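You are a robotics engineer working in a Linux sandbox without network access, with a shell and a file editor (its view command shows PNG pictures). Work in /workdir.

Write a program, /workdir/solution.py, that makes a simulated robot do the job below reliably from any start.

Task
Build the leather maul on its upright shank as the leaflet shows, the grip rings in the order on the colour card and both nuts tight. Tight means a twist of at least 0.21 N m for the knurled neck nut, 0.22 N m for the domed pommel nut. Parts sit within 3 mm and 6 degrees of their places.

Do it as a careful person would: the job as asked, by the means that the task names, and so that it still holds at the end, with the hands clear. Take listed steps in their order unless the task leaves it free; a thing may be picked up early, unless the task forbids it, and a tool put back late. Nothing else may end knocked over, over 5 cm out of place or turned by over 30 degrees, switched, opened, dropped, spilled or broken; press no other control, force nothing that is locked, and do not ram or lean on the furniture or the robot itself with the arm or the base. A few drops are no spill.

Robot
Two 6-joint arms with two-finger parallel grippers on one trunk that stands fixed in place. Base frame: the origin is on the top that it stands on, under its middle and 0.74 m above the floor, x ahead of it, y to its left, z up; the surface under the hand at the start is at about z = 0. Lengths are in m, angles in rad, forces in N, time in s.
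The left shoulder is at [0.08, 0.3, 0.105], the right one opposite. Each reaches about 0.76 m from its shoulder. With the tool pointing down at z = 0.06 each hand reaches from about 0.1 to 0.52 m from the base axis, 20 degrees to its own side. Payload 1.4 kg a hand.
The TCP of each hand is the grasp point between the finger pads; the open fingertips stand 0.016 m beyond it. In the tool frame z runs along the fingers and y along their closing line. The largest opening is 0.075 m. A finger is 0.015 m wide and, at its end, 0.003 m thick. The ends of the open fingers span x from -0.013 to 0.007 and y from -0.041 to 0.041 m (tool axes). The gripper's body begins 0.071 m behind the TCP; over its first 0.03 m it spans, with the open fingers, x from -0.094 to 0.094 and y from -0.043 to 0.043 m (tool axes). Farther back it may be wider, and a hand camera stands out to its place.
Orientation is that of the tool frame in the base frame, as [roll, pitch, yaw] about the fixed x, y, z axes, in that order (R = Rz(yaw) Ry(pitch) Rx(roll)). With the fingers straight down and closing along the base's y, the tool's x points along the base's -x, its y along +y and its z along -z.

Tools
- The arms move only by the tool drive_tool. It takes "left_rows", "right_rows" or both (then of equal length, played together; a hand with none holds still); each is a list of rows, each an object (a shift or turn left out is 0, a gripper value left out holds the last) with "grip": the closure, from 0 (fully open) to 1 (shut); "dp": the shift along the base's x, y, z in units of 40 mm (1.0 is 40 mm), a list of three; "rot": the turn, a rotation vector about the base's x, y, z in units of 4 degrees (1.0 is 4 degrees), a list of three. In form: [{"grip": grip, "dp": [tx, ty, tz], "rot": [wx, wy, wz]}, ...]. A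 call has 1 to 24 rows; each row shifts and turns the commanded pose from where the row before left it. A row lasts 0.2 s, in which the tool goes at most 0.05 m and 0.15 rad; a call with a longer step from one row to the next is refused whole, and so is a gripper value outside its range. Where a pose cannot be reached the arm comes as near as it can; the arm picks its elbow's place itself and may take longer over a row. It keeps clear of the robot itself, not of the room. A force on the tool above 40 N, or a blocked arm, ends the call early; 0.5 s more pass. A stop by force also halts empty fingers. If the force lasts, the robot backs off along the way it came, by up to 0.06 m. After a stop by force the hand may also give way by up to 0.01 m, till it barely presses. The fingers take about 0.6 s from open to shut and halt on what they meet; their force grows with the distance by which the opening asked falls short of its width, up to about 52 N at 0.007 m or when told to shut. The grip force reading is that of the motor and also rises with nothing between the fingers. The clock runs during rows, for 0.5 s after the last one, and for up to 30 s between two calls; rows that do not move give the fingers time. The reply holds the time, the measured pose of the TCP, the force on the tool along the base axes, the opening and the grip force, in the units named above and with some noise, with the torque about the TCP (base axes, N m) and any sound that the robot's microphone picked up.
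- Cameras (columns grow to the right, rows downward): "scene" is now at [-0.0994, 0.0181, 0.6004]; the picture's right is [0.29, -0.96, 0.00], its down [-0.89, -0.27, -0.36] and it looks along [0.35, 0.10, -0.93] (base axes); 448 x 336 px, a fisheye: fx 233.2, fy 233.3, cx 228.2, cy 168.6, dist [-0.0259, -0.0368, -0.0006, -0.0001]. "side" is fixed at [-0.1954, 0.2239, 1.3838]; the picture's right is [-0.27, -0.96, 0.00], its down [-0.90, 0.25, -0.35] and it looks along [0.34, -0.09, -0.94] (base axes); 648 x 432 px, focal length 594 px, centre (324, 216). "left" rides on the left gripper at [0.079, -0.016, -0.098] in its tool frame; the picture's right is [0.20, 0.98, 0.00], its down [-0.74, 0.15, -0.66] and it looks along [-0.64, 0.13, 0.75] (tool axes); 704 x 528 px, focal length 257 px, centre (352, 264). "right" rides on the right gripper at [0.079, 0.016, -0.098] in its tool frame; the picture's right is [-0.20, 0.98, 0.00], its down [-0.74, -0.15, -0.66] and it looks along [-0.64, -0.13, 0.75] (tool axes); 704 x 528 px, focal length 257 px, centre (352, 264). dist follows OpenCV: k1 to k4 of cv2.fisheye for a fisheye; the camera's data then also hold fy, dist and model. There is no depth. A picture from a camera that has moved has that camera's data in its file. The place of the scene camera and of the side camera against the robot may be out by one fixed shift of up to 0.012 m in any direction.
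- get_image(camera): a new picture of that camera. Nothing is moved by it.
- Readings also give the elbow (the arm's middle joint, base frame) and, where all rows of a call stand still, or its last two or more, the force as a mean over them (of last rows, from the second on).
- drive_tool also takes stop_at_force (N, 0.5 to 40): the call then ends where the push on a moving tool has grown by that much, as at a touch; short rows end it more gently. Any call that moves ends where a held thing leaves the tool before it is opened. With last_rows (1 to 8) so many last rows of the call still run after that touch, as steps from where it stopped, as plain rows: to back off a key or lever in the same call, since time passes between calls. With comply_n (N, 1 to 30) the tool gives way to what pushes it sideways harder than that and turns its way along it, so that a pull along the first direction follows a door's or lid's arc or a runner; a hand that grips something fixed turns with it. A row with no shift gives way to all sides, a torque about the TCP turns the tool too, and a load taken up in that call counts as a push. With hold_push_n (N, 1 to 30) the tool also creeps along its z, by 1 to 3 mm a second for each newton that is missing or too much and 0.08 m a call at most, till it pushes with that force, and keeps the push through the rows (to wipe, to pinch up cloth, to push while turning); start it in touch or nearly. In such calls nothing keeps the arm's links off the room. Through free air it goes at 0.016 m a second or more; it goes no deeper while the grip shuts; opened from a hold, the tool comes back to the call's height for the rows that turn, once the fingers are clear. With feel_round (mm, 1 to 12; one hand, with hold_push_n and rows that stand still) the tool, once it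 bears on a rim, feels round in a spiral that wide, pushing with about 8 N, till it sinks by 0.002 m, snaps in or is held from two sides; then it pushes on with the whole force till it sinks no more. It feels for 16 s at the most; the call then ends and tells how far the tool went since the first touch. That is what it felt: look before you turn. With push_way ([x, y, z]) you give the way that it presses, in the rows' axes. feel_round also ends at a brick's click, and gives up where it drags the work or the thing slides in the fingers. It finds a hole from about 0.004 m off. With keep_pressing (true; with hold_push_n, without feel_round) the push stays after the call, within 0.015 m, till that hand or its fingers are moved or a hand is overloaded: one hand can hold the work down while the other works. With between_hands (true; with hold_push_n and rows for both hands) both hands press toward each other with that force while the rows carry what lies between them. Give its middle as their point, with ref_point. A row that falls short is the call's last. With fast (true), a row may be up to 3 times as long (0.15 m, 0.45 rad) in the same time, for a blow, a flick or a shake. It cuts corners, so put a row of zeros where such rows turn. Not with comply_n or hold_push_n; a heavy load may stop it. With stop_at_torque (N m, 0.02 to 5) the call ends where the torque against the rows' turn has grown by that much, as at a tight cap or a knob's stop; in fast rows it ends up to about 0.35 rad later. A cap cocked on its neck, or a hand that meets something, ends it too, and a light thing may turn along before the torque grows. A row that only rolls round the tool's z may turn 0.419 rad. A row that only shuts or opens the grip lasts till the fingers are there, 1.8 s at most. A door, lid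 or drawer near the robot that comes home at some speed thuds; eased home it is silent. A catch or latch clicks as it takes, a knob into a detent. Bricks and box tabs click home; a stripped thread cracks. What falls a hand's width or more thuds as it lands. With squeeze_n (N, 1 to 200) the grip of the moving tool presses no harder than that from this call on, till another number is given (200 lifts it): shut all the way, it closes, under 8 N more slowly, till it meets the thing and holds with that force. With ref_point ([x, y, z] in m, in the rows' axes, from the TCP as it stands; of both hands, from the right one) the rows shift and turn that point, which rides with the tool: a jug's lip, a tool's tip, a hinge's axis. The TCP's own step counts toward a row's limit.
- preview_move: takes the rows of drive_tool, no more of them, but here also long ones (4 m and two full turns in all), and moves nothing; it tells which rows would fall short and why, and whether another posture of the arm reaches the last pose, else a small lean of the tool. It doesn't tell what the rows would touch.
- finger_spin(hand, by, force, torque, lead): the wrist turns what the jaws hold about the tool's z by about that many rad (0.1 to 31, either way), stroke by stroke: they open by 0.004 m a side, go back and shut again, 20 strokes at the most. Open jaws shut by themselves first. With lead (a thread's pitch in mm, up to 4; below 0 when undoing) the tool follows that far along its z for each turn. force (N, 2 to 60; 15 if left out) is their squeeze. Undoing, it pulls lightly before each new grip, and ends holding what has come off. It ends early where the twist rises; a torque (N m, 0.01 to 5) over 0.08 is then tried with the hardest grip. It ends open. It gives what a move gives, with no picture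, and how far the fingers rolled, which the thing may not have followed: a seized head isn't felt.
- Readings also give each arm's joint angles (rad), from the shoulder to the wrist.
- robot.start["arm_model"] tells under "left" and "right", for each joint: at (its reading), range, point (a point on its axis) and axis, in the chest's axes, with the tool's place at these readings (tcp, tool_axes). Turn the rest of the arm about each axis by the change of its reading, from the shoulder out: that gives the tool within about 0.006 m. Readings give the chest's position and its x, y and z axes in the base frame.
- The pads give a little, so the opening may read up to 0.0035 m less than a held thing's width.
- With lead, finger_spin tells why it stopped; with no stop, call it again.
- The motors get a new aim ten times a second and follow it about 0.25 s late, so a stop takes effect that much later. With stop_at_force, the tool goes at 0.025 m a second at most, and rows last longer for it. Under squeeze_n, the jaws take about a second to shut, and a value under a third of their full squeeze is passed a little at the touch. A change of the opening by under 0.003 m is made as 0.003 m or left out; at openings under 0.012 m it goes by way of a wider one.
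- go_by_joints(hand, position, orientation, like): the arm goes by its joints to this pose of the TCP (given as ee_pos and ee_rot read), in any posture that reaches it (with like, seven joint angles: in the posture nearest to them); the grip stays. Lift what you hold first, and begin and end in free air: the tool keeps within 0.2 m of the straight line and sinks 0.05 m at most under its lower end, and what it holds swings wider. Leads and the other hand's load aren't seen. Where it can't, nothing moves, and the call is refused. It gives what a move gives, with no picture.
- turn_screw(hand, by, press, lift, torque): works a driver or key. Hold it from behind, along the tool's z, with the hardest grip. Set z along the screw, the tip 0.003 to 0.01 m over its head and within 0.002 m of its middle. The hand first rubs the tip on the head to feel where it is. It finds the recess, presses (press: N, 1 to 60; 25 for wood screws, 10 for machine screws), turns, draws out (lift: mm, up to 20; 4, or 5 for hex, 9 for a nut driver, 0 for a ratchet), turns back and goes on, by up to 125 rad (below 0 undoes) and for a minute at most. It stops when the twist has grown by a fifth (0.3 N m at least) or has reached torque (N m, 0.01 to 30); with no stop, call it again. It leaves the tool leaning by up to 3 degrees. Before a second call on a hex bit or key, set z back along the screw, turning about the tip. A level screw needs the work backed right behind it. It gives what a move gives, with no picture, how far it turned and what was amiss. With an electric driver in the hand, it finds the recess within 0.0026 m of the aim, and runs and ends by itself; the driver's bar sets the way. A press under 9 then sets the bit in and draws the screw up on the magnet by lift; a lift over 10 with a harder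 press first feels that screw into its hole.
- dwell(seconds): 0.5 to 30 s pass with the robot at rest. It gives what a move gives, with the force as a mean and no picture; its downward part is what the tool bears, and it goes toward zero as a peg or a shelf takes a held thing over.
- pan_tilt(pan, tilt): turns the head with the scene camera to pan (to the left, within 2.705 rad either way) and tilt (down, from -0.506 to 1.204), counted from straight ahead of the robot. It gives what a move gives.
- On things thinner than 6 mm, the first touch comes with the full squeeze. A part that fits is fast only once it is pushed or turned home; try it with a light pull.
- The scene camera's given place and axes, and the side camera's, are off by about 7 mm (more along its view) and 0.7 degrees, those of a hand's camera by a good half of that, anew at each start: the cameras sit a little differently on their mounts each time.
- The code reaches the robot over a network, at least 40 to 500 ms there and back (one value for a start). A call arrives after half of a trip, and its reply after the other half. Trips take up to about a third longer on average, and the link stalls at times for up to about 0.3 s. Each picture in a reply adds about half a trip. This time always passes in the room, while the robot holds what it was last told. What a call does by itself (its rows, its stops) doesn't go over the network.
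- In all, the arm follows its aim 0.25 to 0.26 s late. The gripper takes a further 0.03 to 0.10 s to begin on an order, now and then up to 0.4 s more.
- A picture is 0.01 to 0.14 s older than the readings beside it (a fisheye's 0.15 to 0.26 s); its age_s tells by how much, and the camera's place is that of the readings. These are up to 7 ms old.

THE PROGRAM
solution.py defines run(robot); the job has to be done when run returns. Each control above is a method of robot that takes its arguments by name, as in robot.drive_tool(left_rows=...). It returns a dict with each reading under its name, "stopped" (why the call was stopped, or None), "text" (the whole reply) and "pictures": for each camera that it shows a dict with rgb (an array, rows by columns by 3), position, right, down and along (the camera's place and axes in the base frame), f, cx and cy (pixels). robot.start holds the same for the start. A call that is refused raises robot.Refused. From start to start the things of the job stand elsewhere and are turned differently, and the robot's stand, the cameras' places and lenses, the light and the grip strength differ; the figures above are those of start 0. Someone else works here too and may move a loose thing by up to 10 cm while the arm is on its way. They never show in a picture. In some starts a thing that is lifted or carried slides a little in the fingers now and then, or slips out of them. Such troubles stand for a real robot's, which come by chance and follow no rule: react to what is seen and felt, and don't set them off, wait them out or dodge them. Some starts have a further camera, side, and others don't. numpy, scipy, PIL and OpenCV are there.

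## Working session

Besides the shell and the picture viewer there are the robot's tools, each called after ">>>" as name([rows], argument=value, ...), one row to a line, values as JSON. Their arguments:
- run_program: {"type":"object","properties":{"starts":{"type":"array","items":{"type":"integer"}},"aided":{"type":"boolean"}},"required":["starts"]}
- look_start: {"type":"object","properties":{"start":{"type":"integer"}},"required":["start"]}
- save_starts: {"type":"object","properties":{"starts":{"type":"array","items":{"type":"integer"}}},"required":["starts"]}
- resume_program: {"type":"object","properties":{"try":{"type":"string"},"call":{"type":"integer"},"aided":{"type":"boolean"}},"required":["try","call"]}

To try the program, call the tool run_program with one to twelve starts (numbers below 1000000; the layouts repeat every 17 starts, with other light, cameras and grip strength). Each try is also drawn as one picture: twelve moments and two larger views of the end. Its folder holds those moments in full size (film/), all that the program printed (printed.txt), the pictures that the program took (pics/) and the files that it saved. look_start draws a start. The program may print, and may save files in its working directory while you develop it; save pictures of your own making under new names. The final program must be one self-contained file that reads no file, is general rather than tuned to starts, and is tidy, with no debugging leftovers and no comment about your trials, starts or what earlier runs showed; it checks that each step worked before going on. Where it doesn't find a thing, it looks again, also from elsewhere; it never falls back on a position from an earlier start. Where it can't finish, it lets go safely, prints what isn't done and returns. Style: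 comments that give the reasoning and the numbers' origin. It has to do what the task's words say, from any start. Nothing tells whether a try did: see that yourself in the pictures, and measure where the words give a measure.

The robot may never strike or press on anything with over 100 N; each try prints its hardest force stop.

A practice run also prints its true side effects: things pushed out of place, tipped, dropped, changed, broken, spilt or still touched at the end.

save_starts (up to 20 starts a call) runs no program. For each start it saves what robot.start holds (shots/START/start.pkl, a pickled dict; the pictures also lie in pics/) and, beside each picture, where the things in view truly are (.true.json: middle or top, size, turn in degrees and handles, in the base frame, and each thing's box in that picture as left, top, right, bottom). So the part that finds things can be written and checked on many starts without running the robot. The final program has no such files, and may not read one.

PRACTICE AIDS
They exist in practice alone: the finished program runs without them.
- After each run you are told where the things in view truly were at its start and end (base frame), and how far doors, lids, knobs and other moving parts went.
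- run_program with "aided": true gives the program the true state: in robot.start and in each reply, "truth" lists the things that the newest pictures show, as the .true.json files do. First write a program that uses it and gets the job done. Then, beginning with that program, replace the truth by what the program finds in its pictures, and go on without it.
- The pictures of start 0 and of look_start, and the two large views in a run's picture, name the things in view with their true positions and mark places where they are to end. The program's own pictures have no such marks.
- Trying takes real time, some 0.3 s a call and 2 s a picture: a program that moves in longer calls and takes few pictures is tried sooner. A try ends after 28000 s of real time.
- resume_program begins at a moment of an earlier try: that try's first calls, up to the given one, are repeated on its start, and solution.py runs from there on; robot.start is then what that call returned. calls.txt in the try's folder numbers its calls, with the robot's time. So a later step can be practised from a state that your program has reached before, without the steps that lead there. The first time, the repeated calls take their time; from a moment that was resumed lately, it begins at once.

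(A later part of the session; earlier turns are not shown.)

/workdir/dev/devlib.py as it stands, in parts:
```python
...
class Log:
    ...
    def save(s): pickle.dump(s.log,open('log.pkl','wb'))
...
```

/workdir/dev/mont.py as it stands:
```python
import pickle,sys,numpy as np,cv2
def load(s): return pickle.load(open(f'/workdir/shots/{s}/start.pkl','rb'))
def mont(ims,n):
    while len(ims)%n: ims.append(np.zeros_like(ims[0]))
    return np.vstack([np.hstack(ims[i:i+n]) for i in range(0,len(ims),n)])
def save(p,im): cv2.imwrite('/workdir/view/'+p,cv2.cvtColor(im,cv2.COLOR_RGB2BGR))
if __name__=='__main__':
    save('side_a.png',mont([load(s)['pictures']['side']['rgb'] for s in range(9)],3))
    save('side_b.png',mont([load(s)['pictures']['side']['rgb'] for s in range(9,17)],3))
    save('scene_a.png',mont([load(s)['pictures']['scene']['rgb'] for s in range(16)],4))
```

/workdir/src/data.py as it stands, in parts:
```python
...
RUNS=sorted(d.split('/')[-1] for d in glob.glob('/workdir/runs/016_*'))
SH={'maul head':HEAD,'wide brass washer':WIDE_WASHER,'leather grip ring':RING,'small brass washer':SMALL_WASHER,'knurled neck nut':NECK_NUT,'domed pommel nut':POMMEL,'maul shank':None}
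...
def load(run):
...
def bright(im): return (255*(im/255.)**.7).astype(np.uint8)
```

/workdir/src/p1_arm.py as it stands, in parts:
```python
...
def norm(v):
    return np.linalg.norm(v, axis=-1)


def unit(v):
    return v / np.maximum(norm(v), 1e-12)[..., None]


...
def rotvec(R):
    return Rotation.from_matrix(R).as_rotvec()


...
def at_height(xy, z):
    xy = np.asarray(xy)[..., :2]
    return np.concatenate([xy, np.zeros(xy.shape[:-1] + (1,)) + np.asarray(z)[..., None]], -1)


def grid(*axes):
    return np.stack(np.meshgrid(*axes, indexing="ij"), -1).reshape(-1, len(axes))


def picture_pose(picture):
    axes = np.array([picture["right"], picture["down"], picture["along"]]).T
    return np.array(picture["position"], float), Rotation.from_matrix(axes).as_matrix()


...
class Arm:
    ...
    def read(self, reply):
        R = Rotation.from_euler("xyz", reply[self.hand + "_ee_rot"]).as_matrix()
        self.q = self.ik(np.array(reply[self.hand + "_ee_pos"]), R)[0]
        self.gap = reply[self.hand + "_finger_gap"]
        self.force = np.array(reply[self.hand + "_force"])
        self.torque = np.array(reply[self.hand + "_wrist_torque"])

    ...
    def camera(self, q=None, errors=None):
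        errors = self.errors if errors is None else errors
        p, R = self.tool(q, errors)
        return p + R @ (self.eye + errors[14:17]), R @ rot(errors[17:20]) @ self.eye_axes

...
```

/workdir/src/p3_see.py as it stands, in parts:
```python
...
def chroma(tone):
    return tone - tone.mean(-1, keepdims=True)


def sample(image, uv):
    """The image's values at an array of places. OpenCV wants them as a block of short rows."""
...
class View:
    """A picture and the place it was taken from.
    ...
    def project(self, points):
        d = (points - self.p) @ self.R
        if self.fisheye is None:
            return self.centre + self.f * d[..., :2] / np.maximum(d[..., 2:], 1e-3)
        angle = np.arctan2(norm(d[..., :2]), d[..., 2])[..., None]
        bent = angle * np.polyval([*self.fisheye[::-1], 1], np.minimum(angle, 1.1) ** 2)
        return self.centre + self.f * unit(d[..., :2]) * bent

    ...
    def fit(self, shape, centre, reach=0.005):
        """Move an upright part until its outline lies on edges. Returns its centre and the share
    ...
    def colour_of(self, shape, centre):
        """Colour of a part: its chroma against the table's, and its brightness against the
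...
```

View /workdir/view/a.png

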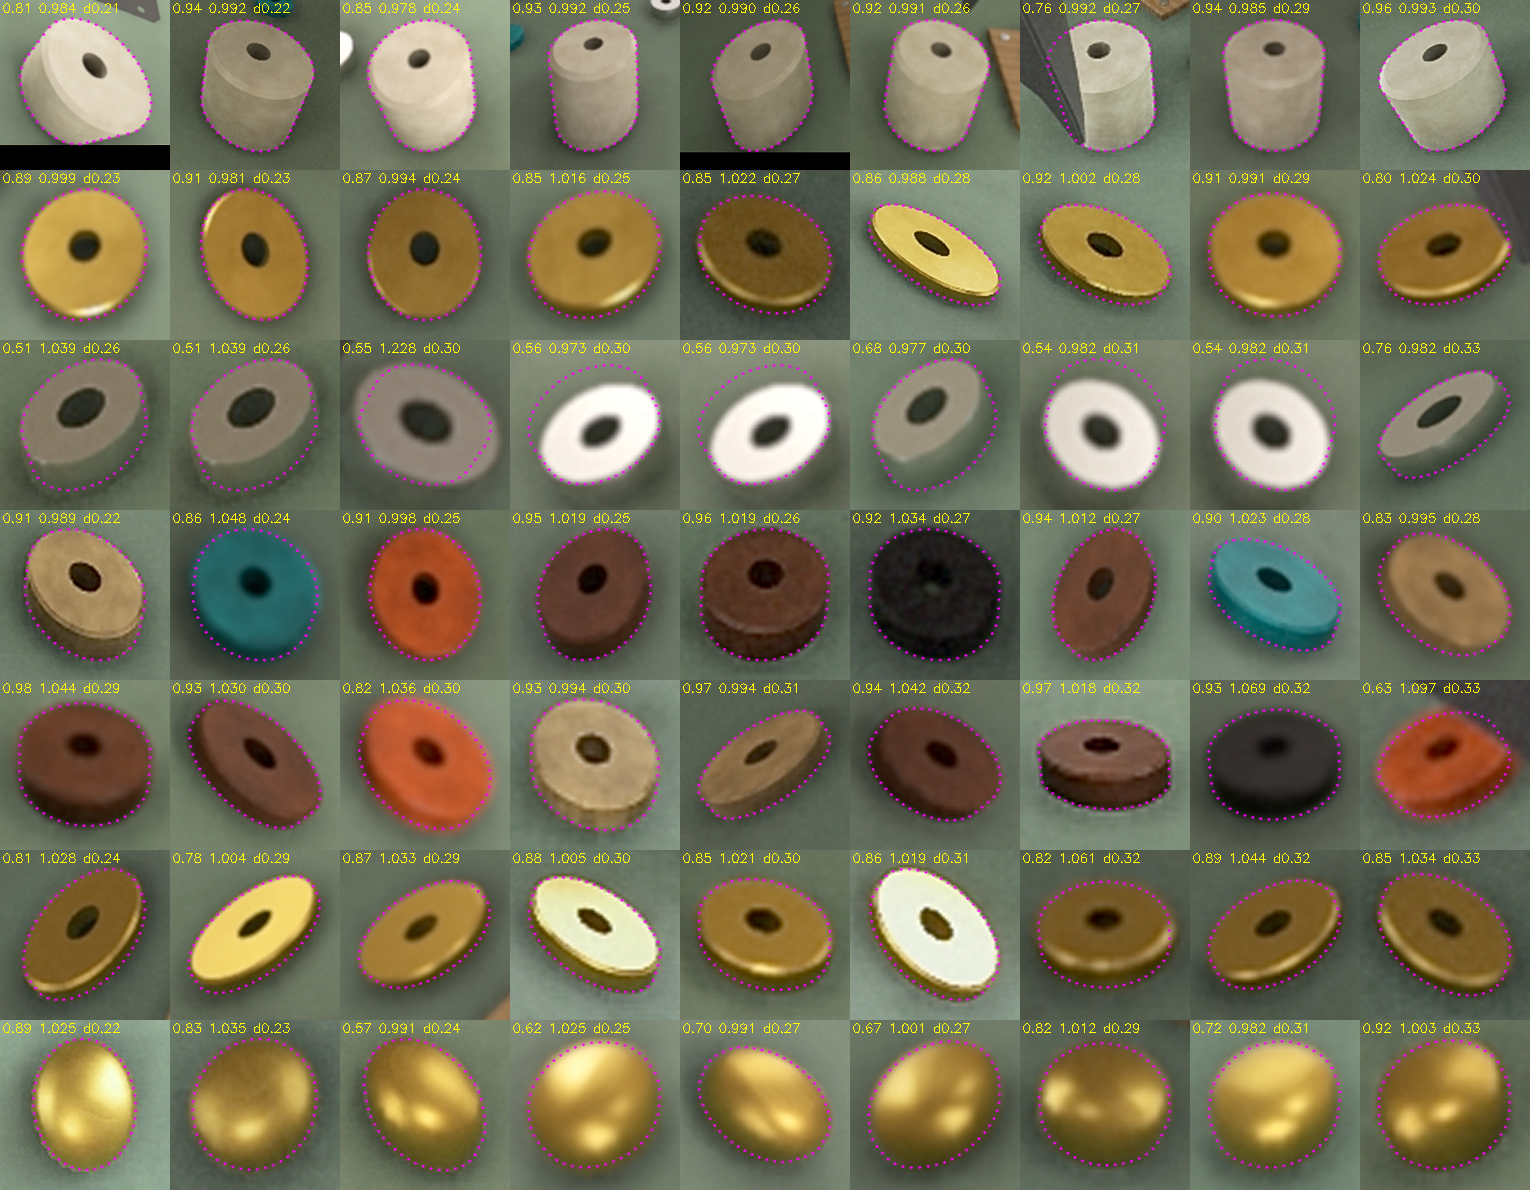

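```bash
cd /workdir/src; export OMP_NUM_THREADS=1; cat > t5.py <<'EOF'
from data import *
from p4_map import *
def face(self, top, radius):
    """hole on top face"""
    spots=grid(*[np.linspace(-1,1,41)]*2)*radius; r=norm(spots)
    top=np.array(top)
    for k in range(4):
        tone=sample(self.tone,self.project(top+at_height(spots,0)))
        light=np.exp(tone).mean(-1)
        ring=(r>.6*radius)&(r<.85*radius); lev=np.median(light[ring])
        dark=(lev-light)*(r<.6*radius)
        depth=np.percentile(dark[r<.6*radius],97)
        w=np.clip(dark/max(depth,1e-3)*2-.6,0,.8)/.8
        top[:2]+=w@spots/max(w.sum(),1e-6)
    return top,depth/lev,np.sqrt(w.sum()/np.pi)*radius/20,np.median(tone[ring],0),np.sqrt(w@r**2/max(w.sum(),1e-6)*2)
M=pickle.load(open('/tmp/maps.pkl','rb')); OBS={}; rows={s:[] for s in SHAPES}
for run in RUNS:
    start,P,T=load(run); m=M[run]; A={a.hand:a for a in m[0].arms}; O=OBS[run]=[]
    for p in P[3:]:
        v=View(p,A[p['cam']],m[0].table_colour)
        for k,(th,tr) in enumerate(m[1]):
            sh=SH[tr['name']]; c=at_height(th.xy,sh.middle); d=norm(c-v.p)
            if any(norm(s.q-v.q)<1e-6 and s.arm is v.arm for s in th.sightings):
                c2,g=v.fit(sh,c,.003); top,depth,rad,tone,rad2=face(v,at_height(th.xy,sh.height),.016)
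                col=v.colour_of(sh,c)
                O.append(dict(hand=p['cam'],q=v.q,k=k,sh=sh.name,xy=tr['centre'][:2],h=sh.height,body=unit((c2-v.p)@v.R),g=g,hole=unit((top-v.p)@v.R),depth=depth,rad=rad,rad2=rad2,tone=chroma(tone)-v.table_colour,col=col,d=d,sin=v.p[2]/d,size=d/norm(c2-v.p)))
pickle.dump(OBS,open('/tmp/obs.pkl','wb'))
for run in RUNS[:3]:
    O=OBS[run]; print(run)
    for k in sorted({o['k'] for o in O},key=lambda k:[o['sh'] for o in O if o['k']==k][0]):
        o=[x for x in O if x['k']==k]; f=lambda n:np.array([x[n] for x in o])
        print(f"{o[0]['sh']:13s} n{len(o):2d} depth",np.percentile(f('depth'),[10,50,90]),'rad',np.percentile(f('rad')*1e3,[10,50,90]).round(1),'ratio',np.percentile(f('rad2')/f('rad'),[10,50,90]),'tone',np.median(f('tone'),0),'lev',np.median(f('col').mean(1)).round(2))
EOF
python3 t5.py
```

```text
016_start102
head          n 5 depth [0.63 0.72 0.8 ] rad [5.6 6.1 6.2] ratio [1.   1.01 1.02] tone [ 0.13 -0.09 -0.05] lev 0.41
neck nut      n 1 depth [0.87 0.87 0.87] rad [5.8 5.8 5.8] ratio [1. 1. 1.] tone [ 0.06 -0.1   0.04] lev 0.52
pommel nut    n 7 depth [0.3  0.33 0.36] rad [6.3 6.7 7.8] ratio [1.08 1.19 1.26] tone [ 0.12  0.08 -0.2 ] lev -0.45
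ring          n 7 depth [0.49 0.58 0.75] rad [4.2 4.4 5.6] ratio [1.01 1.04 1.09] tone [ 0.11 -0.1  -0.02] lev -1.05
ring          n 1 depth [0.59 0.59 0.59] rad [4.5 4.5 4.5] ratio [1.03 1.03 1.03] tone [ 0.36 -0.16 -0.2 ] lev -1.42
ring          n 9 depth [0.28 0.59 0.82] rad [4.2 4.3 4.8] ratio [1.   1.03 1.15] tone [ 0.88 -0.18 -0.66] lev -0.36
ring          n 4 depth [0.48 0.6  0.81] rad [4.1 4.4 4.5] ratio [1.01 1.03 1.05] tone [-0.71  0.24  0.47] lev -0.55
ring          n 6 depth [0.43 0.59 0.82] rad [4.1 4.3 4.6] ratio [1.01 1.03 1.08] tone [ 0.38 -0.04 -0.33] lev -0.08
ring          n 6 depth [0.39 0.62 0.72] rad [4.1 4.3 4.8] ratio [1.02 1.02 1.09] tone [ 0.39 -0.16 -0.24] lev -0.93
ring          n 7 depth [0.64 0.76 0.86] rad [4.  4.2 4.4] ratio [1.   1.01 1.03] tone [-0.86  0.32  0.54] lev -0.43
ring          n 6 depth [0.51 0.7  0.8 ] rad [4.1 4.3 5.5] ratio [1.01 1.02 1.11] tone [ 0.42 -0.17 -0.25] lev -1.2
ring          n 7 depth [0.66 0.79 0.82] rad [4.  4.3 4.4] ratio [1.   1.01 1.02] tone [ 0.33 -0.04 -0.29] lev -0.17
ring          n 2 depth [0.78 0.79 0.8 ] rad [4.2 4.3 4.4] ratio [1.01 1.01 1.01] tone [ 0.49 -0.17 -0.32] lev -0.78
small washer  n 3 depth [0.64 0.7  0.84] rad [4.1 4.2 4.9] ratio [1.01 1.04 1.33] tone [ 0.42  0.07 -0.46] lev -0.15
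016_start103
head          n 3 depth [0.78 0.84 0.87] rad [5.8 6.1 6.1] ratio [1.   1.   1.01] tone [ 0.12 -0.09 -0.03] lev 0.33
neck nut      n 4 depth [0.39 0.66 0.83] rad [5.5 5.6 6. ] ratio [1.01 1.02 1.06] tone [ 0.08 -0.1   0.01] lev -0.33
pommel nut    n 7 depth [0.11 0.16 0.32] rad [4.  5.5 6.7] ratio [1.16 1.33 2.35] tone [ 0.09  0.02 -0.14] lev -0.22
ring          n 8 depth [0.48 0.57 0.6 ] rad [4.1 4.3 5.4] ratio [1.01 1.03 1.09] tone [ 0.11 -0.11 -0.02] lev -1.03
ring          n 7 depth [0.33 0.55 0.8 ] rad [4.  4.2 4.8] ratio [1.01 1.04 1.07] tone [ 0.34 -0.16 -0.18] lev -0.99
ring          n 7 depth [0.45 0.62 0.83] rad [4.  4.2 4.3] ratio [1.01 1.03 1.06] tone [ 0.36 -0.17 -0.17] lev -0.78
ring          n 9 depth [0.42 0.61 0.72] rad [4.  4.1 4.3] ratio [1.01 1.02 1.04] tone [ 0.4  -0.05 -0.35] lev 0.14
ring          n 4 depth [0.6  0.7  0.73] rad [4.  4.  4.2] ratio [1.01 1.01 1.03] tone [ 0.98 -0.18 -0.8 ] lev -0.41
ring          n 5 depth [0.59 0.68 0.75] rad [4.  4.1 4.2] ratio [1.01 1.02 1.03] tone [-0.76  0.28  0.49] lev -0.37
ring          n 5 depth [0.53 0.6  0.72] rad [4.1 4.2 4.4] ratio [1.01 1.02 1.05] tone [ 0.5  -0.16 -0.34] lev -0.68
ring          n 6 depth [0.53 0.68 0.79] rad [4.  4.  4.1] ratio [1.01 1.02 1.03] tone [-0.54  0.16  0.38] lev -0.38
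ring          n 8 depth [0.45 0.69 0.75] rad [3.9 4.1 4.4] ratio [1.01 1.02 1.23] tone [ 0.36 -0.06 -0.3 ] lev 0.01
small washer  n 9 depth [0.37 0.6  0.71] rad [4.  4.2 4.6] ratio [1.01 1.03 1.2 ] tone [ 0.55  0.07 -0.62] lev -0.14
wide washer   n 6 depth [0.71 0.81 0.83] rad [5.8 5.9 6. ] ratio [1.01 1.01 1.02] tone [ 0.55  0.11 -0.66] lev -0.06
016_start106
head          n 4 depth [0.75 0.8  0.84] rad [5.9 6.1 6.2] ratio [1.   1.01 1.01] tone [ 0.12 -0.09 -0.04] lev 0.47
neck nut      n 3 depth [0.78 0.87 0.88] rad [5.2 5.4 5.5] ratio [1.01 1.01 1.02] tone [ 0.03 -0.12  0.08] lev 0.91
pommel nut    n 3 depth [0.25 0.37 0.38] rad [5.7 6.7 7.5] ratio [1.08 1.18 1.42] tone [ 0.13  0.07 -0.2 ] lev -0.41
ring          n 4 depth [0.48 0.55 0.59] rad [4.8 7.  8.2] ratio [1.02 1.06 1.1 ] tone [ 0.09 -0.08 -0.01] lev -1.05
ring          n 7 depth [0.5  0.7  0.81] rad [3.9 4.2 4.3] ratio [1.01 1.02 1.04] tone [ 0.33 -0.05 -0.28] lev 0.05
ring          n 8 depth [0.4  0.6  0.68] rad [4.  4.2 4.5] ratio [1.02 1.02 1.05] tone [-0.75  0.27  0.47] lev -0.39
ring          n 9 depth [0.18 0.59 0.67] rad [4.2 4.3 6.5] ratio [1.01 1.02 1.12] tone [-0.68  0.24  0.43] lev -0.49
ring          n 8 depth [0.5  0.66 0.71] rad [4.  4.2 4.7] ratio [1.01 1.02 1.07] tone [ 0.5  -0.18 -0.34] lev -0.74
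ring          n 6 depth [0.54 0.71 0.78] rad [4.1 4.1 4.4] ratio [1.01 1.02 1.05] tone [ 0.4  -0.04 -0.36] lev 0.05
ring          n 8 depth [0.45 0.5  0.57] rad [4.1 4.4 6. ] ratio [1.03 1.04 1.12] tone [ 0.47 -0.15 -0.31] lev -0.81
ring          n 3 depth [0.41 0.44 0.6 ] rad [4.2 4.5 4.6] ratio [1.02 1.05 1.05] tone [ 0.91 -0.17 -0.73] lev -0.47
ring          n 3 depth [0.64 0.73 0.74] rad [3.9 4.1 4.3] ratio [1.01 1.02 1.03] tone [ 0.48 -0.18 -0.3 ] lev -0.77
small washer  n 8 depth [0.26 0.7  0.82] rad [3.8 4.1 4.3] ratio [1.01 1.02 1.08] tone [ 0.15 -0.01 -0.15] lev 0.36
wide washer   n 7 depth [0.65 0.74 0.8 ] rad [5.9 6.1 6.2] ratio [1.01 1.01 1.02] tone [ 0.6   0.11 -0.7 ] lev -0.22
```

```bash
cd /workdir/src; export OMP_NUM_THREADS=1; cat > t6.py <<'EOF'
from data import *
from p4_map import *
from scipy.optimize import least_squares
OBS=pickle.load(open('/tmp/obs.pkl','rb')); M=pickle.load(open('/tmp/maps.pkl','rb'))
def good(o): return o['sh']!='pommel nut' and o['depth']>.4 and o['rad2']/o['rad']<1.05 and o['rad']<(.0047 if o['sh'] in('ring','small washer') else .0066)
SP=np.r_[np.array([2,2,2,4,3,4,.15,.25,.5])*DEG,.02,.02,.02,[.4*DEG]*2,[.004]*3,[.35*DEG]*3,[.02]*3]
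def cam(arm,q,e,variant):
    if variant:
        p,R=arm.fk(q); q=arm.ik(p+e[20:23],R)[0]
    return arm.camera(q,e[:20])
def fit(run,hand,use,variant,key='hole'):
    m=M[run][0]; arm=m.arms[hand=='right']; O=[o for o in OBS[run] if o['hand']==hand and good(o)]
    q=np.array([o['q'] for o in O]); X=np.array([[*o['xy'],o['h']*(1 if key=='hole' else .5)] for o in O]); rays=np.array([o[key] for o in O])
    def res(z):
        e=np.zeros(len(SP)); e[use]=z*SP[use]; eye,ax=cam(arm,q,e,variant)
        return np.r_[(unit(np.einsum('nj,njk->nk',X-eye,ax))-rays).ravel()/.001,z]
    r=least_squares(res,np.zeros(len(use)),loss='soft_l1',f_scale=2); e=np.zeros(len(SP)); e[use]=r.x*SP[use]
    return e,np.median(norm(r.fun[:3*len(O)].reshape(-1,3)))*.257,r.cost,len(O)
if __name__=='__main__':
  V={'foot+tilt':(list(range(20)),0),'foot':([*range(12),*range(14,20)],0),'variant':([*range(9),*range(14,23)],1),'variant+tilt':([*range(9),*range(12,23)],1),'variant nosag':([*range(6),*range(14,23)],1),'none':([*range(9),*range(14,20)],0),'both':(list(range(23)),1)}
  for name,(use,var) in V.items():
    R=[fit(run,h,use,var) for run in RUNS for h in('left','right')]
    print(f"{name:14s} px {np.mean([r[1] for r in R]):.3f} cost {np.sum([r[2] for r in R]):.0f}",np.array([r[2] for r in R]).round())
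    E=np.array([r[0] for r in R]); s=np.where(SP>.0039*1.02,1,1)*np.r_[[1/DEG]*9,[1e3]*3,[1/DEG]*2,[1e3]*3,[1/DEG]*3,[1e3]*3]
    print('   mean',E.mean(0)*s); print('   sd  ',E.std(0)*s)
  R=[fit(run,h,*V['both'],key='body') for run in RUNS for h in('left','right')]; print('body',np.mean([r[1] for r in R]),np.sum([r[2] for r in R]))
EOF
python3 t6.py
```

```text
foot+tilt      px 0.319 cost 755 [35. 31. 25. 49. 34. 34. 57. 62. 46. 22. 45. 26. 56. 26. 40. 62. 67. 37.]
   mean [-0.07 -0.55  0.78  0.16  0.06  0.04  0.08  0.02  0.02  4.72  0.13 -4.49  0.04 -0.93 -1.66 -0.02 -2.63  0.03  0.16 -0.    0.    0.    0.  ]
   sd   [ 0.44  0.89  1.29  2.62  1.06  2.3   0.03  0.18  0.4  10.09  4.03  5.64  0.33  0.39  4.03  2.55  6.58  0.3   0.26  0.04  0.    0.    0.  ]
foot           px 0.490 cost 1677 [160.  51.  61. 110.  71.  74.  71. 110.  92.  28.  85.  91.  83. 171. 129. 107. 126.  59.]
   mean [-0.14 -1.01  0.95  0.47 -0.02 -0.    0.09 -0.07  0.22  5.06  0.34 -3.85  0.    0.   -1.22  0.51 -1.61  0.01  0.12 -0.01  0.    0.    0.  ]
   sd   [ 0.49  0.87  2.48  2.97  1.15  2.28  0.06  0.43  0.72 10.14  4.05  4.92  0.    0.    3.86  2.78  6.89  0.5   0.31  0.05  0.    0.    0.  ]
variant        px 0.476 cost 1712 [183.  53.  56. 112.  71.  69.  71. 103.  90.  28.  86.  90.  80. 177. 168. 107. 126.  42.]
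   mean [-0.1  -1.12  1.18  0.49 -0.    0.03  0.1  -0.1   0.26  0.    0.    0.    0.    0.   -0.9   0.65 -1.16  0.02  0.06 -0.01  5.73  0.17 -3.31]
   sd   [ 0.47  0.96  2.24  2.91  1.18  2.26  0.06  0.43  0.73  0.    0.    0.    0.    0.    3.82  2.96  6.87  0.5   0.36  0.05 10.5   4.08  4.93]
variant+tilt   px 0.319 cost 755 [36. 35. 23. 52. 34. 35. 57. 57. 46. 22. 46. 27. 52. 31. 52. 63. 67. 18.]
   mean [-0.03 -0.54  0.84  0.2   0.09  0.07  0.08  0.01  0.06  0.    0.    0.    0.04 -0.97 -1.54  0.03 -2.36  0.03  0.12 -0.    5.29  0.07 -4.35]
   sd   [ 0.4   0.97  1.14  2.54  1.05  2.29  0.04  0.15  0.36  0.    0.    0.    0.31  0.42  3.92  2.65  6.43  0.29  0.27  0.04 10.35  4.    5.3 ]
variant nosag  px 0.646 cost 2391 [260.  84. 144. 146.  78. 108. 104. 165. 126.  61. 116. 140.  94. 206. 204. 153. 136.  66.]
   mean [-0.11  0.18 -0.15  0.96  0.03  0.03  0.    0.    0.    0.    0.    0.    0.    0.    0.35  0.1  -1.45 -0.06 -0.21 -0.    5.55  0.07 -3.66]
   sd   [ 0.46  0.46  0.67  2.69  1.18  2.28  0.    0.    0.    0.    0.    0.    0.    0.    4.25  3.01  5.25  0.51  0.4   0.05 10.33  2.76  4.45]
none           px 0.970 cost 7189 [ 420.  679.  360.  230.  268.  243.  115.  283.  141.   61.  399.  109.  209.  546. 1936.  188.  141.  861.]
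   mean [ 0.1   0.43  0.15  0.44  0.06  0.17  0.03 -0.12  0.37  0.    0.    0.    0.    0.   -1.21 -0.19  1.24 -0.04  0.21  0.    0.    0.    0.  ]
   sd   [ 0.89  1.78  6.78  3.64  1.27  2.44  0.12  1.07  1.59  0.    0.    0.    0.    0.    4.95  3.91 12.57  0.56  0.56  0.06  0.    0.    0.  ]
both           px 0.286 cost 682 [35. 31. 23. 44. 30. 34. 53. 52. 45. 22. 42. 24. 40. 26. 39. 61. 65. 15.]
   mean [ -0.05  -0.54   0.78   0.2    0.01   0.06   0.08   0.01   0.05   4.2  -10.95  -1.92   0.07  -0.91  -1.42   0.11  -2.33   0.08   0.12  -0.     0.92  11.11  -2.31]
   sd   [ 0.39  0.9   1.15  2.61  1.08  2.29  0.04  0.16  0.4  14.51 24.69  6.94  0.33  0.4   3.95  2.49  6.55  0.28  0.21  0.04 14.65 23.67  4.63]
body 0.32622926160784727 1012.8784672537485
```

```bash
cd /workdir/src; export OMP_NUM_THREADS=1; cat > t7.py <<'EOF'
from t6 import *
import t6
t6.SP=SP=np.r_[np.array([2,2,2,4,3,4,.15,.25,.5])*DEG,.02,.02,.02,[1*DEG]*2,[.004]*3,[.35*DEG]*3,[.02]*3,[1*DEG]*3,[1*DEG]*3,[.01]*6]
def cam(arm,q,e,variant):
    if variant:
        p,R=arm.fk(q); q=arm.ik(p+e[20:23],rot(e[23:26])@R)[0]
    q=q+e[29:35]*(q-np.array([0,.45,1.36,1.35,0,0]))
    p,R=arm.camera(q,e[:20]); return p,rot(e[26:29])@R
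t6.cam=cam
B=[*range(9),*range(14,20)]
V={'foot+tilt':(list(range(20)),0),'pre-rot':(B+[20,21,22,23,24,25],1),'post-rot':(B+[9,10,11,26,27,28],0),'gains':(B+[9,10,11,*range(29,35)],0),'tilt+gains':(B+[9,10,11,12,13,*range(29,35)],0),'all':(B+[20,21,22,12,13,23,24,25],1)}
for name,(use,var) in V.items():
    R=[fit(run,h,use,var) for run in RUNS for h in('left','right')]
    print(f"{name:14s} px {np.mean([r[1] for r in R]):.3f} cost {np.sum([r[2] for r in R]):.0f}",np.array([r[2] for r in R]).round())
    E=np.array([r[0] for r in R]); s=np.r_[[1/DEG]*9,[1e3]*3,[1/DEG]*2,[1e3]*3,[1/DEG]*3,[1e3]*3,[1/DEG]*6,[100]*6]
    print('   mean',(E.mean(0)*s)[use]); print('   sd  ',(E.std(0)*s)[use])
# joints vs pose
start,P,T=load(RUNS[0]); m=M[RUNS[0]][0]
for p in P[3:10]:
    a=m.arms[0]; a.read(p['st']); j=np.array(p['st']['left_joint angles']); print((a.q/DEG),j/DEG)
EOF
python3 t7.py
```

```text
foot+tilt      px 0.319 cost 716 [31. 30. 23. 46. 31. 32. 57. 60. 43. 22. 44. 23. 53. 22. 37. 60. 64. 36.]
   mean [-0.06 -0.45  0.78  0.13  0.07  0.05  0.08  0.02  0.02  4.71  0.11 -4.46  0.02 -0.99 -1.7  -0.03 -2.63  0.03  0.17  0.  ]
   sd   [ 0.44  0.91  1.27  2.62  1.06  2.3   0.03  0.17  0.39 10.1   4.05  5.71  0.4   0.43  4.05  2.6   6.55  0.3   0.27  0.04]
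pre-rot        px 0.341 cost 953 [127.  39.  37.  65.  31.  32.  58.  61.  55.  21.  51.  32.  59.  45.  91.  56.  69.  24.]
   mean [ 0.01 -0.72  1.47  0.25 -0.06  0.01  0.07 -0.11  0.21 -1.64  0.08 -2.34 -0.04  0.17 -0.    3.91 -0.07 -2.56 -0.09 -1.06 -0.18]
   sd   [ 0.49  1.06  1.57  2.64  1.12  2.2   0.05  0.21  0.41  4.14  2.41  6.56  0.35  0.25  0.04 10.23  4.51  5.85  0.45  0.47  0.7 ]
post-rot       px 0.366 cost 958 [85. 35. 35. 59. 35. 48. 55. 55. 64. 22. 55. 40. 60. 47. 75. 78. 74. 36.]
   mean [-0.02 -0.74  1.07  0.23 -0.09  0.03  0.06 -0.04  0.25 -1.49  0.44 -1.61  0.03  0.24 -0.01  2.43 -0.66 -3.11  0.07 -0.79 -0.12]
   sd   [ 0.55  0.83  1.42  2.6   1.2   2.47  0.04  0.19  0.43  4.36  2.46  7.2   0.49  0.28  0.04 10.07  4.91  5.65  0.29  0.47  0.79]
gains          px 0.409 cost 1368 [101.  44.  39.  92.  47.  59.  61.  76.  86.  25.  74.  55.  80. 147. 120.  89. 119.  53.]
   mean [-0.13 -0.4   1.01  0.74 -0.09  0.03  0.05 -0.2   0.38 -0.71  0.89 -0.3   0.06  0.11 -0.01  4.66 -0.17 -3.86 -0.13  0.74  0.2  -0.36 -0.08 -0.  ]
   sd   [ 0.66  0.92  2.18  2.49  1.21  2.27  0.08  0.42  0.85  3.99  3.18  7.6   0.58  0.34  0.05 10.02  3.72  6.77  0.73  0.77  1.3   0.93  1.59  0.48]
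tilt+gains     px 0.251 cost 536 [25. 25. 19. 39. 22. 25. 45. 42. 26. 11. 35. 16. 42. 17. 28. 44. 54. 23.]
   mean [-0.08  0.34  0.17  0.2   0.07  0.07  0.04  0.02  0.15 -1.72  0.09 -0.59  0.06  0.15 -0.    3.29  0.2  -3.21  0.08 -1.08 -0.61  0.08  0.   -0.31 -0.55 -0.11]
   sd   [ 0.56  0.6   0.95  2.27  1.09  2.29  0.04  0.19  0.17  4.05  2.37  5.57  0.31  0.34  0.04 10.06  2.35  3.89  0.26  0.36  0.5   0.25  0.44  0.82  0.96  0.24]
all            px 0.284 cost 596 [30. 30. 19. 31. 29. 29. 54. 47. 36. 20. 40. 20. 33. 23. 41. 46. 52. 15.]
   mean [ 0.05 -0.55  1.08  0.17  0.08 -0.03  0.07 -0.03  0.09 -1.66 -0.08 -2.63 -0.02  0.15  0.    4.99 -0.15 -4.04 -0.07 -0.83  0.02 -0.18 -0.2 ]
   sd   [ 0.51  0.99  0.84  2.47  1.04  2.34  0.04  0.11  0.31  3.99  2.55  6.45  0.33  0.27  0.04 10.43  4.48  5.83  0.53  0.48  0.43  0.32  0.58]
[-54.53  -3.45  92.23  65.12 -22.44 -18.8 ] [ 54.49  -3.38   0.    92.19  65.2  112.3   18.68]
[-53.21 -24.8  112.23  67.16 -14.74 -20.25] [ 53.23 -24.69   0.   112.13  67.21 104.79  20.28]
[-41.98 -26.33 112.89  71.9   23.01  44.28] [ 41.88 -26.3    0.   112.87  71.91  66.92 -44.4 ]
[-71.49  41.28  46.01  80.81   1.28   0.49] [71.51 41.31  0.   45.89 80.9  88.69 -0.52]
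[-26.76 -11.26 104.56  81.28   6.3   48.95] [ 26.7  -11.17   0.   104.51  81.3   83.71 -48.87]
[-25.36  12.01  80.4   66.18  15.04  26.1 ] [ 25.38  11.97   0.    80.39  66.18  75.   -26.13]
[-68.86  15.86  89.29  42.6   18.68  17.73] [ 68.81  15.93   0.    89.21  42.69  71.28 -17.82]
```

```bash
cd /workdir/src; export OMP_NUM_THREADS=1; cat > t8.py <<'EOF'
from t6 import *
import t6
t6.SP[12:14]=1*DEG
ims=[]
for run in RUNS:
    start,P,T=load(run)
    for hand in('left','right'):
        e=fit(run,hand,list(range(20)),0)[0]; arm=M[run][0].arms[hand=='right']
        pp=[p for p in P if p['cam']==hand]; im=np.median([p['rgb'] for p in pp],0).astype(np.uint8); f=pp[0]['f']
        eye=arm.eye+e[14:17]; ax=rot(e[17:20])@arm.eye_axes
        row=[]
        for s in(1,-1):
            d=(np.array([0,s*.0375,.016])-eye)@ax; uv=d[:2]/d[2]*f+[351.5,263.5]; k=4; o=uv-[24,12]
            c=cv2.warpAffine(bright(im),np.array([[k,0,-o[0]*k],[0,k,-o[1]*k]]),(192,192),flags=cv2.INTER_CUBIC)
            cv2.drawMarker(c,(96,48),(255,0,255),cv2.MARKER_CROSS,10,1); ims.append(c)
        print(run,hand,e[14:17]*1e3,f,uv)
save('a.png',mont(ims,8))
EOF
python3 t8.py
```

```text
016_start102 left [ 5.99  4.13 -1.31] 257.3 [274.32 230.09]
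016_start102 right [ 0.29 -0.56 -4.53] 257.3 [289.42 242.85]
016_start103 left [-4.15 -1.88 -3.19] 257.3 [285.26 215.36]
016_start103 right [-6.88 -0.16  9.36] 257.3 [277.26 249.24]
016_start106 left [-10.26   2.31   5.77] 257.3 [271.86 215.03]
016_start106 right [  3.53   5.46 -16.79] 257.3 [283.39 236.84]
016_start107 left [ 2.97 -1.29 -3.65] 257.3 [284.72 228.53]
016_start107 right [-5.6  -2.29  7.56] 257.3 [280.69 251.38]
016_start110 left [-0.48 -0.94  2.62] 257.3 [279.79 229.09]
016_start110 right [-1.89 -3.84 -7.57] 257.3 [294.12 239.49]
016_start112 left [  2.77  -3.29 -10.17] 257.3 [290.4  219.73]
016_start112 right [-3.14 -2.66 -9.7 ] 257.3 [289.34 233.23]
016_start115 left [ 1.97 -1.15 -1.75] 257.3 [283.04 226.64]
016_start115 right [-4.94  2.02 -7.45] 257.3 [281.74 234.82]
016_start116 left [-4.29  1.12 -4.17] 257.3 [281.84 213.63]
016_start116 right [-0.09 -0.97  5.01] 257.3 [285.81 253.11]
016_start118 left [-3.13  4.09 -4.68] 257.3 [274.27 214.45]
016_start118 right [-3.24 -0.64 -2.69] 257.3 [287.88 242.51]
```

View /workdir/view/a.png

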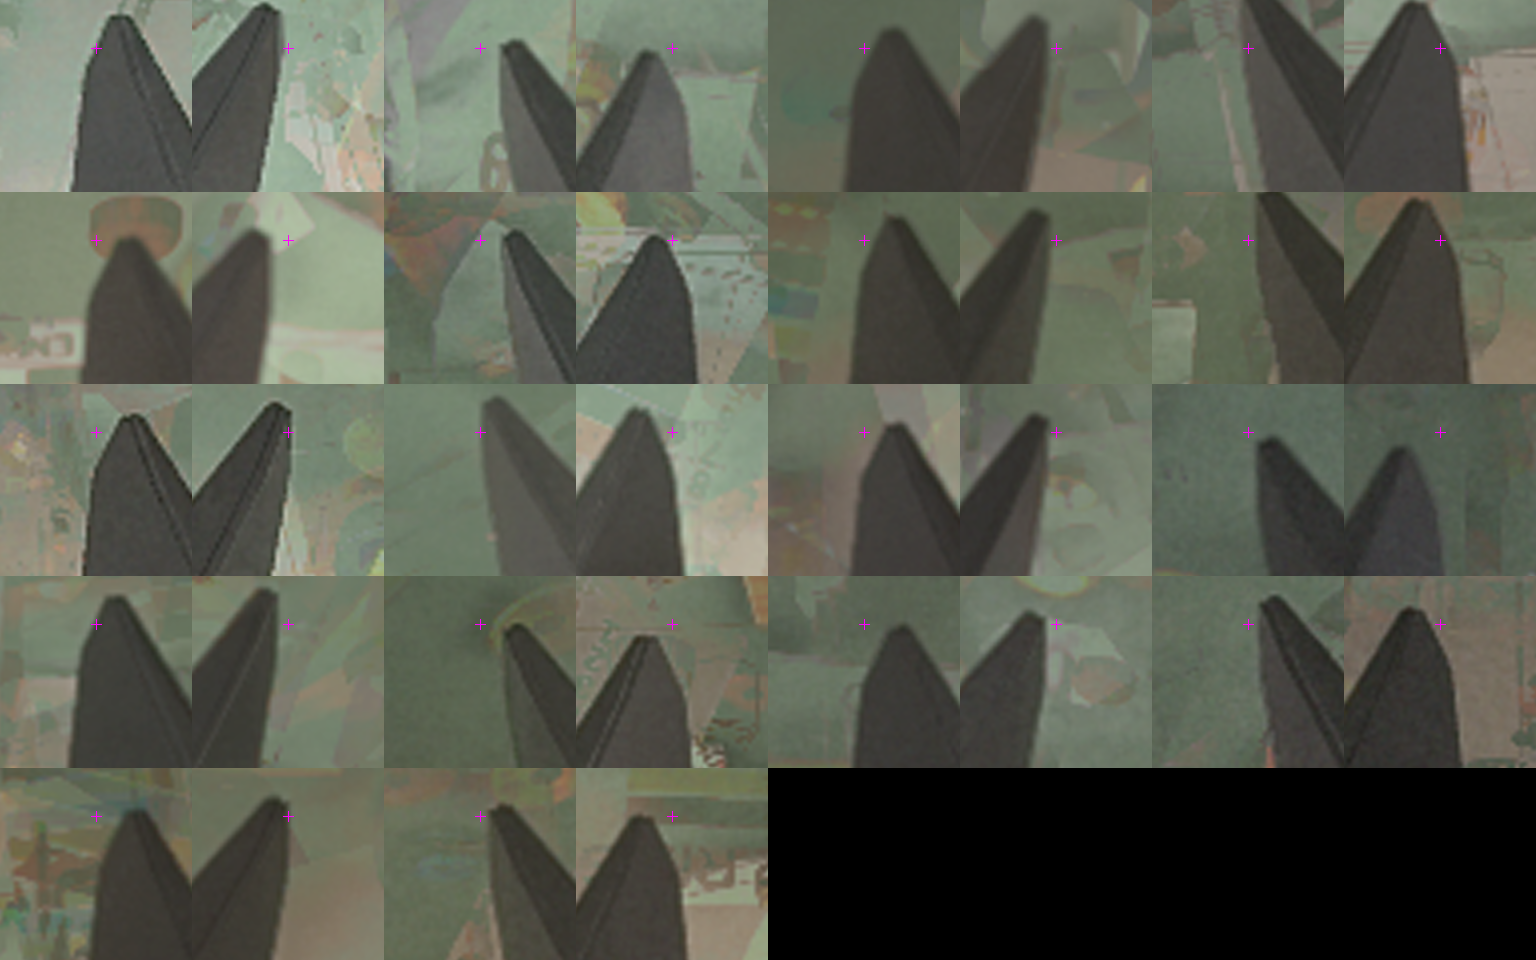

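```bash
cd /workdir/src; export OMP_NUM_THREADS=1; cat > t9.py <<'EOF'
from data import *
from p4_map import *
from mont import load as shot
M=pickle.load(open('/tmp/maps.pkl','rb')); arms=M[RUNS[0]][0].arms
for r in RUNS[:3]: print([ (a.eye*1e3, a.eye_axes[:,2]) for a in M[r][0].arms])
ims=[]
for run,hand in ((RUNS[0],'left'),(RUNS[0],'right')):
    start,P,T=load(run); pp=[p for p in P if p['cam']==hand]; im=np.median([p['rgb'] for p in pp],0).astype(np.uint8)
    c=cv2.resize(bright(im)[190:340,240:480],None,fx=5,fy=5,interpolation=cv2.INTER_CUBIC); ims.append(c)
save('a.png',mont(ims,1))
EOF
python3 t9.py
```

```text
[(array([ 78.74, -16.42, -97.98]), array([-0.64,  0.13,  0.75])), (array([ 78.87,  16.93, -97.57]), array([-0.64, -0.13,  0.75]))]
[(array([ 78.8 , -16.38, -97.88]), array([-0.64,  0.13,  0.75])), (array([ 78.18,  16.57, -97.92]), array([-0.64, -0.13,  0.75]))]
[(array([ 78.7 , -16.38, -98.22]), array([-0.64,  0.13,  0.75])), (array([ 77.25,  16.43, -95.72]), array([-0.64, -0.13,  0.75]))]
```

View /workdir/view/a.png

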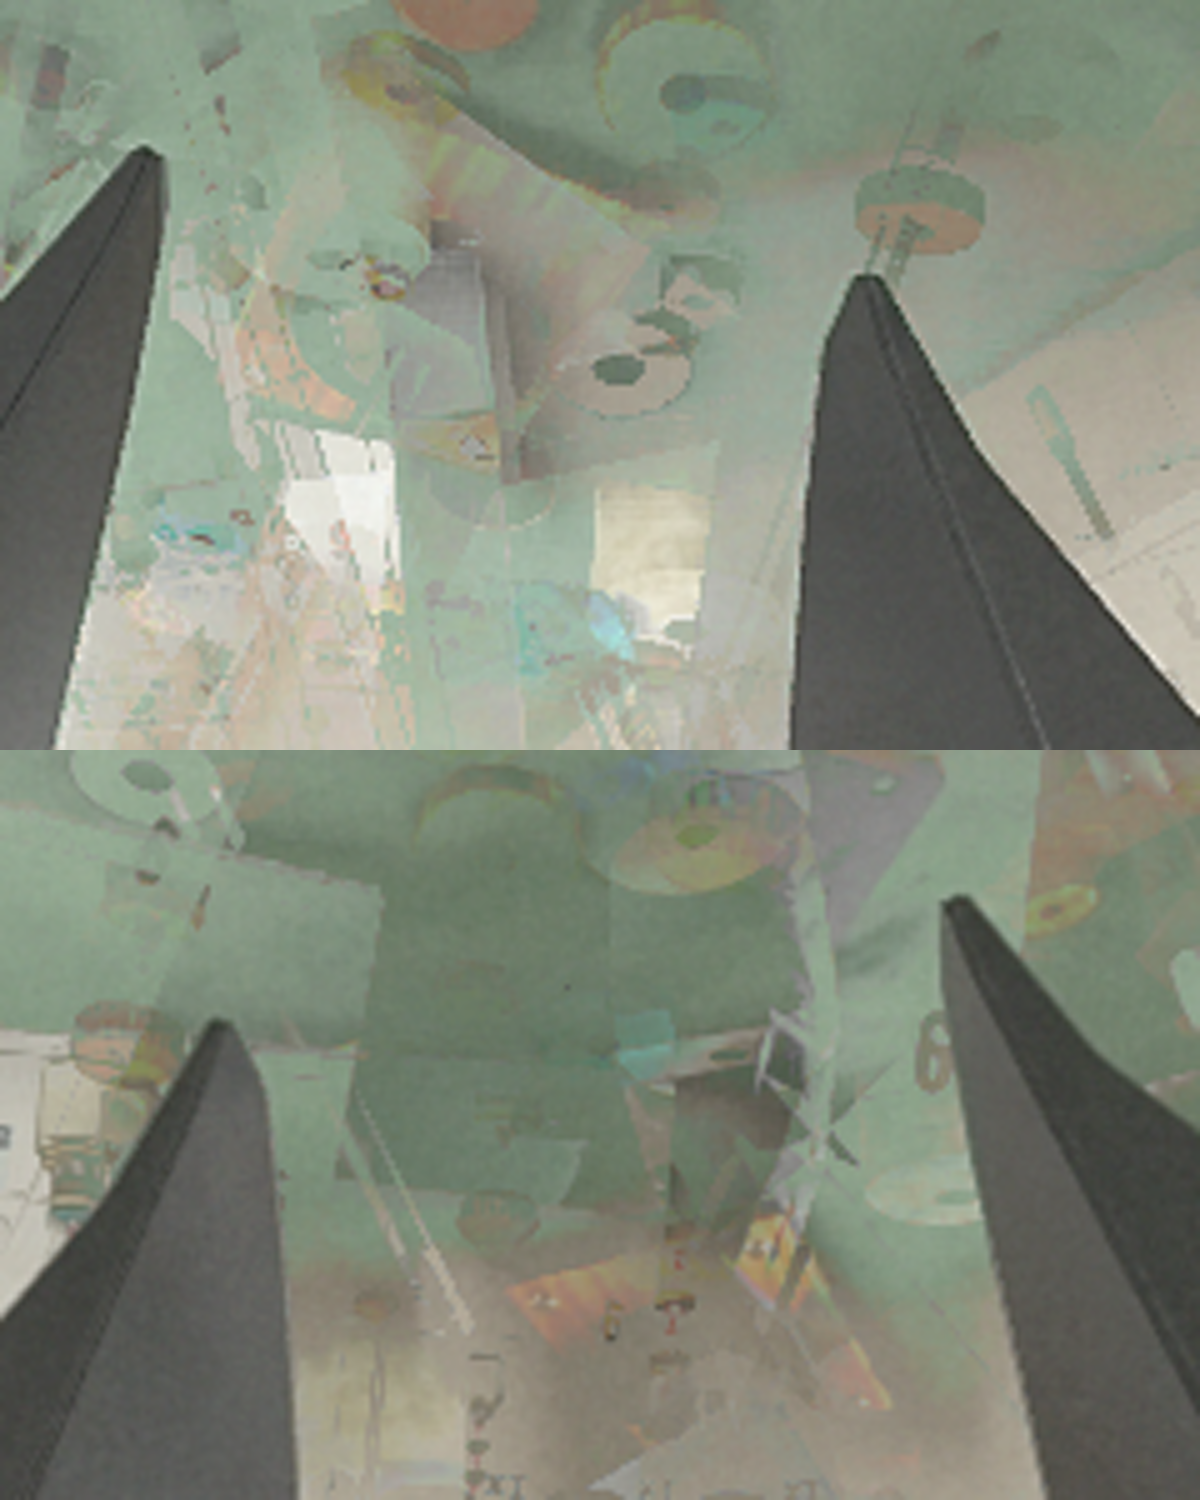

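```bash
cd /workdir/src; export OMP_NUM_THREADS=1; cat > t10.py <<'EOF'
from data import *
for run in RUNS[:6]:
    start,P,T=load(run)
    for hand in('left','right'):
        E=[]
        for p in [dict(start['pictures'][hand],st=start)]+[p for p in P if p['cam']==hand]:
            R=Rotation.from_euler('xyz',p['st'][hand+'_ee_rot']).as_matrix(); e,ax=picture_pose(p)
            E.append(np.r_[R.T@(e-p['st'][hand+'_ee_pos'])*1e3,rotvec(R.T@ax)/DEG])
        E=np.array(E); print(run,hand,E[0],'|',np.median(E[1:],0),E[1:].std(0))
print(P[5].keys(), P[5]['position'],P[5]['right'],P[5].get('age_s'))
EOF
python3 t10.py
```

```text
016_start102 left [ 78.68 -16.42 -97.98 -34.42 -27.99  74.64] | [ 78.27 -16.26 -98.23 -34.38 -27.9   74.71] [0.18 0.37 0.24 0.07 0.07 0.05]
016_start102 right [ 78.89  16.93 -97.58 -29.52 -36.26  96.78] | [ 78.55  16.39 -97.54 -29.53 -36.25  96.75] [0.36 0.23 0.14 0.07 0.05 0.03]
016_start103 left [ 78.77 -16.38 -97.88 -34.34 -28.02  74.52] | [ 78.56 -16.35 -98.11 -34.42 -27.91  74.6 ] [0.27 0.14 0.22 0.04 0.05 0.03]
016_start103 right [ 78.25  16.57 -97.93 -29.5  -36.27  96.64] | [ 78.62  16.6  -97.58 -29.54 -36.19  96.73] [0.25 0.41 0.14 0.04 0.04 0.03]
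016_start106 left [ 78.78 -16.38 -98.24 -34.48 -27.96  74.68] | [ 78.26 -16.45 -98.28 -34.4  -27.89  74.71] [0.31 0.21 0.2  0.07 0.08 0.05]
016_start106 right [ 77.23  16.43 -95.75 -29.61 -36.22  96.76] | [ 77.    16.12 -95.73 -29.58 -36.28  96.78] [0.17 0.19 0.08 0.02 0.05 0.06]
016_start107 left [ 79.19 -16.01 -98.12 -34.27 -27.96  74.7 ] | [ 78.62 -16.39 -98.16 -34.32 -27.95  74.7 ] [0.17 0.15 0.11 0.03 0.05 0.03]
016_start107 right [ 78.33  16.49 -97.62 -29.51 -36.25  96.78] | [ 78.64  15.93 -97.53 -29.49 -36.22  96.84] [0.16 0.29 0.14 0.04 0.04 0.05]
016_start110 left [ 78.67 -16.08 -98.18 -34.44 -27.91  74.57] | [ 78.68 -16.18 -98.26 -34.37 -27.85  74.67] [0.09 0.18 0.19 0.04 0.03 0.02]
016_start110 right [ 79.34  16.1  -96.67 -29.52 -36.23  96.74] | [ 79.38  15.97 -96.65 -29.59 -36.13  96.76] [0.22 0.41 0.23 0.03 0.04 0.07]
016_start112 left [ 78.92 -16.23 -98.34 -34.33 -27.95  74.56] | [ 78.52 -16.56 -98.08 -34.42 -27.93  74.56] [0.34 0.24 0.15 0.09 0.04 0.08]
016_start112 right [ 77.92  16.72 -97.7  -29.39 -36.27  96.67] | [ 78.4   15.96 -97.53 -29.51 -36.1   96.74] [0.27 0.38 0.19 0.06 0.05 0.04]
dict_keys(['position', 'right', 'down', 'along', 'f', 'cx', 'cy', 'age_s', 'cam', 'file', 'st', 'rgb']) [0.36 0.27 0.24] [ 0.74  0.67 -0.11] 0.033
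```

```bash
cd /workdir/src; export OMP_NUM_THREADS=1; cat > t11.py <<'EOF'
from data import *
from p4_map import *
from scipy.optimize import least_squares
M=pickle.load(open('/tmp/maps.pkl','rb')); D=[]
for run in RUNS:
    start,P,T=load(run)
    for hand in('left','right'):
        arm=M[run][0].arms[hand=='right']; pp=[p for p in P if p['cam']==hand]
        g=np.median([p['rgb'][180:300,240:480].astype(np.float32).mean(2) for p in pp],0); g=cv2.resize(cv2.GaussianBlur(g,(0,0),.6),None,fx=4,fy=4,interpolation=cv2.INTER_CUBIC)
        for s in(1,-1):
            d=(np.array([0,s*.039,.016])-arm.eye)@arm.eye_axes; uv=d[:2]/d[2]*257.3+[351.5,263.5]; c=((uv+[s*8,40]-[240,180]+.5)*4).astype(int)
            a=np.median(g[c[1]-10:c[1]+10,c[0]-30:c[0]+30]); b=np.median(g[:60,c[0]-80:c[0]+80])
            n,lab=cv2.connectedComponents(cv2.morphologyEx((g<(a+b)/2).astype(np.uint8),cv2.MORPH_OPEN,np.ones((7,7),np.uint8)))
            l=np.bincount(lab[c[1]-10:c[1]+10,c[0]-50:c[0]+50].ravel(),minlength=2)[1:].argmax()+1
            ct=max(cv2.findContours((lab==l).astype(np.uint8),cv2.RETR_EXTERNAL,cv2.CHAIN_APPROX_NONE)[0],key=len)[:,0]
            ct=(ct+.5)/4-.5+[240,180]; top=ct[ct[:,1].argmin()]; ct=ct[norm(ct-top)<27][::4]
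            D.append((len(D)//2,arm,s,ct))
def model(x,s):
    x=x/1000
    return np.array([[x[0],0,.016],[x[0],.003,.016],[x[1],0,.016],[x[1],.003,.016],[x[2],0,x[3]],[x[4],0,-.015],[x[5],0,-.015],[x[5],x[6],-.015]])*[1,s,1]+[0,s*.0375,0]
def res(z):
    out=[z[7:]]
    for k,arm,s,ct in D:
        e=z[7+6*k:13+6*k]; d=(model(z[:7],s)-arm.eye-e[:3]*.004)@(rot(e[3:]*.35*DEG)@arm.eye_axes); uv=d[:,:2]/d[:,2:]*257.3+[351.5,263.5]
        h=uv[cv2.convexHull(uv.astype(np.float32),returnPoints=False)[:,0]]; t=unit(np.roll(h,-1,0)-h); n=t[:,::-1]*[1,-1]
        out.append(((ct[:,None]-h)*n).sum(-1).max(1)/1.)
    out.append((z[:7]-x0)/10)
    return np.concatenate(out)
x0=np.array([3,-3,-10,5,-14,7,8.]); z=np.r_[x0,np.zeros(6*18)]
for k,arm,s,ct in D: pass
r=least_squares(res,z,loss='soft_l1',f_scale=1,max_nfev=40); print(r.x[:7],np.median(abs(r.fun[108:])),np.percentile(abs(r.fun[108:]),90)); E=r.x[7:].reshape(-1,6); print(E[:,:3]*4,E.mean(0),E.std(0))
EOF
time python3 t11.py
```

```text
[  8.86  -0.37 -10.     5.   -44.1  -10.21  23.54] 0.5658942062827623 4.805316600628442
[[ -21.36   -0.07  -34.55]
 [ -12.38  129.91 -222.16]
 [  -1.25   -3.11    1.07]
 [ -20.85   -6.26   24.49]
 [  -3.43   -3.81  -21.04]
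 [   7.16    6.9    -8.69]
 [   5.08   -3.4     1.07]
 [  -7.85   47.18  -77.24]
 [   3.51   -3.57    6.76]
 [  -6.11    0.77  -38.18]
 [   5.33   -4.94   -3.91]
 [   1.44   -0.16    0.26]
 [   5.29   -2.28    1.01]
 [  -0.77    3.11    1.77]
 [  -0.75   -0.44    3.63]
 [   3.07   -0.77    8.97]
 [   0.08    2.15    0.36]
 [   2.1     0.67    3.86]] [-0.58  2.25 -4.9  -2.76 -1.63  7.65] [ 2.06  7.87 13.48 12.67  5.03 31.9 ]
real	0m12.396s
user	0m12.213s
sys	0m0.126s
```

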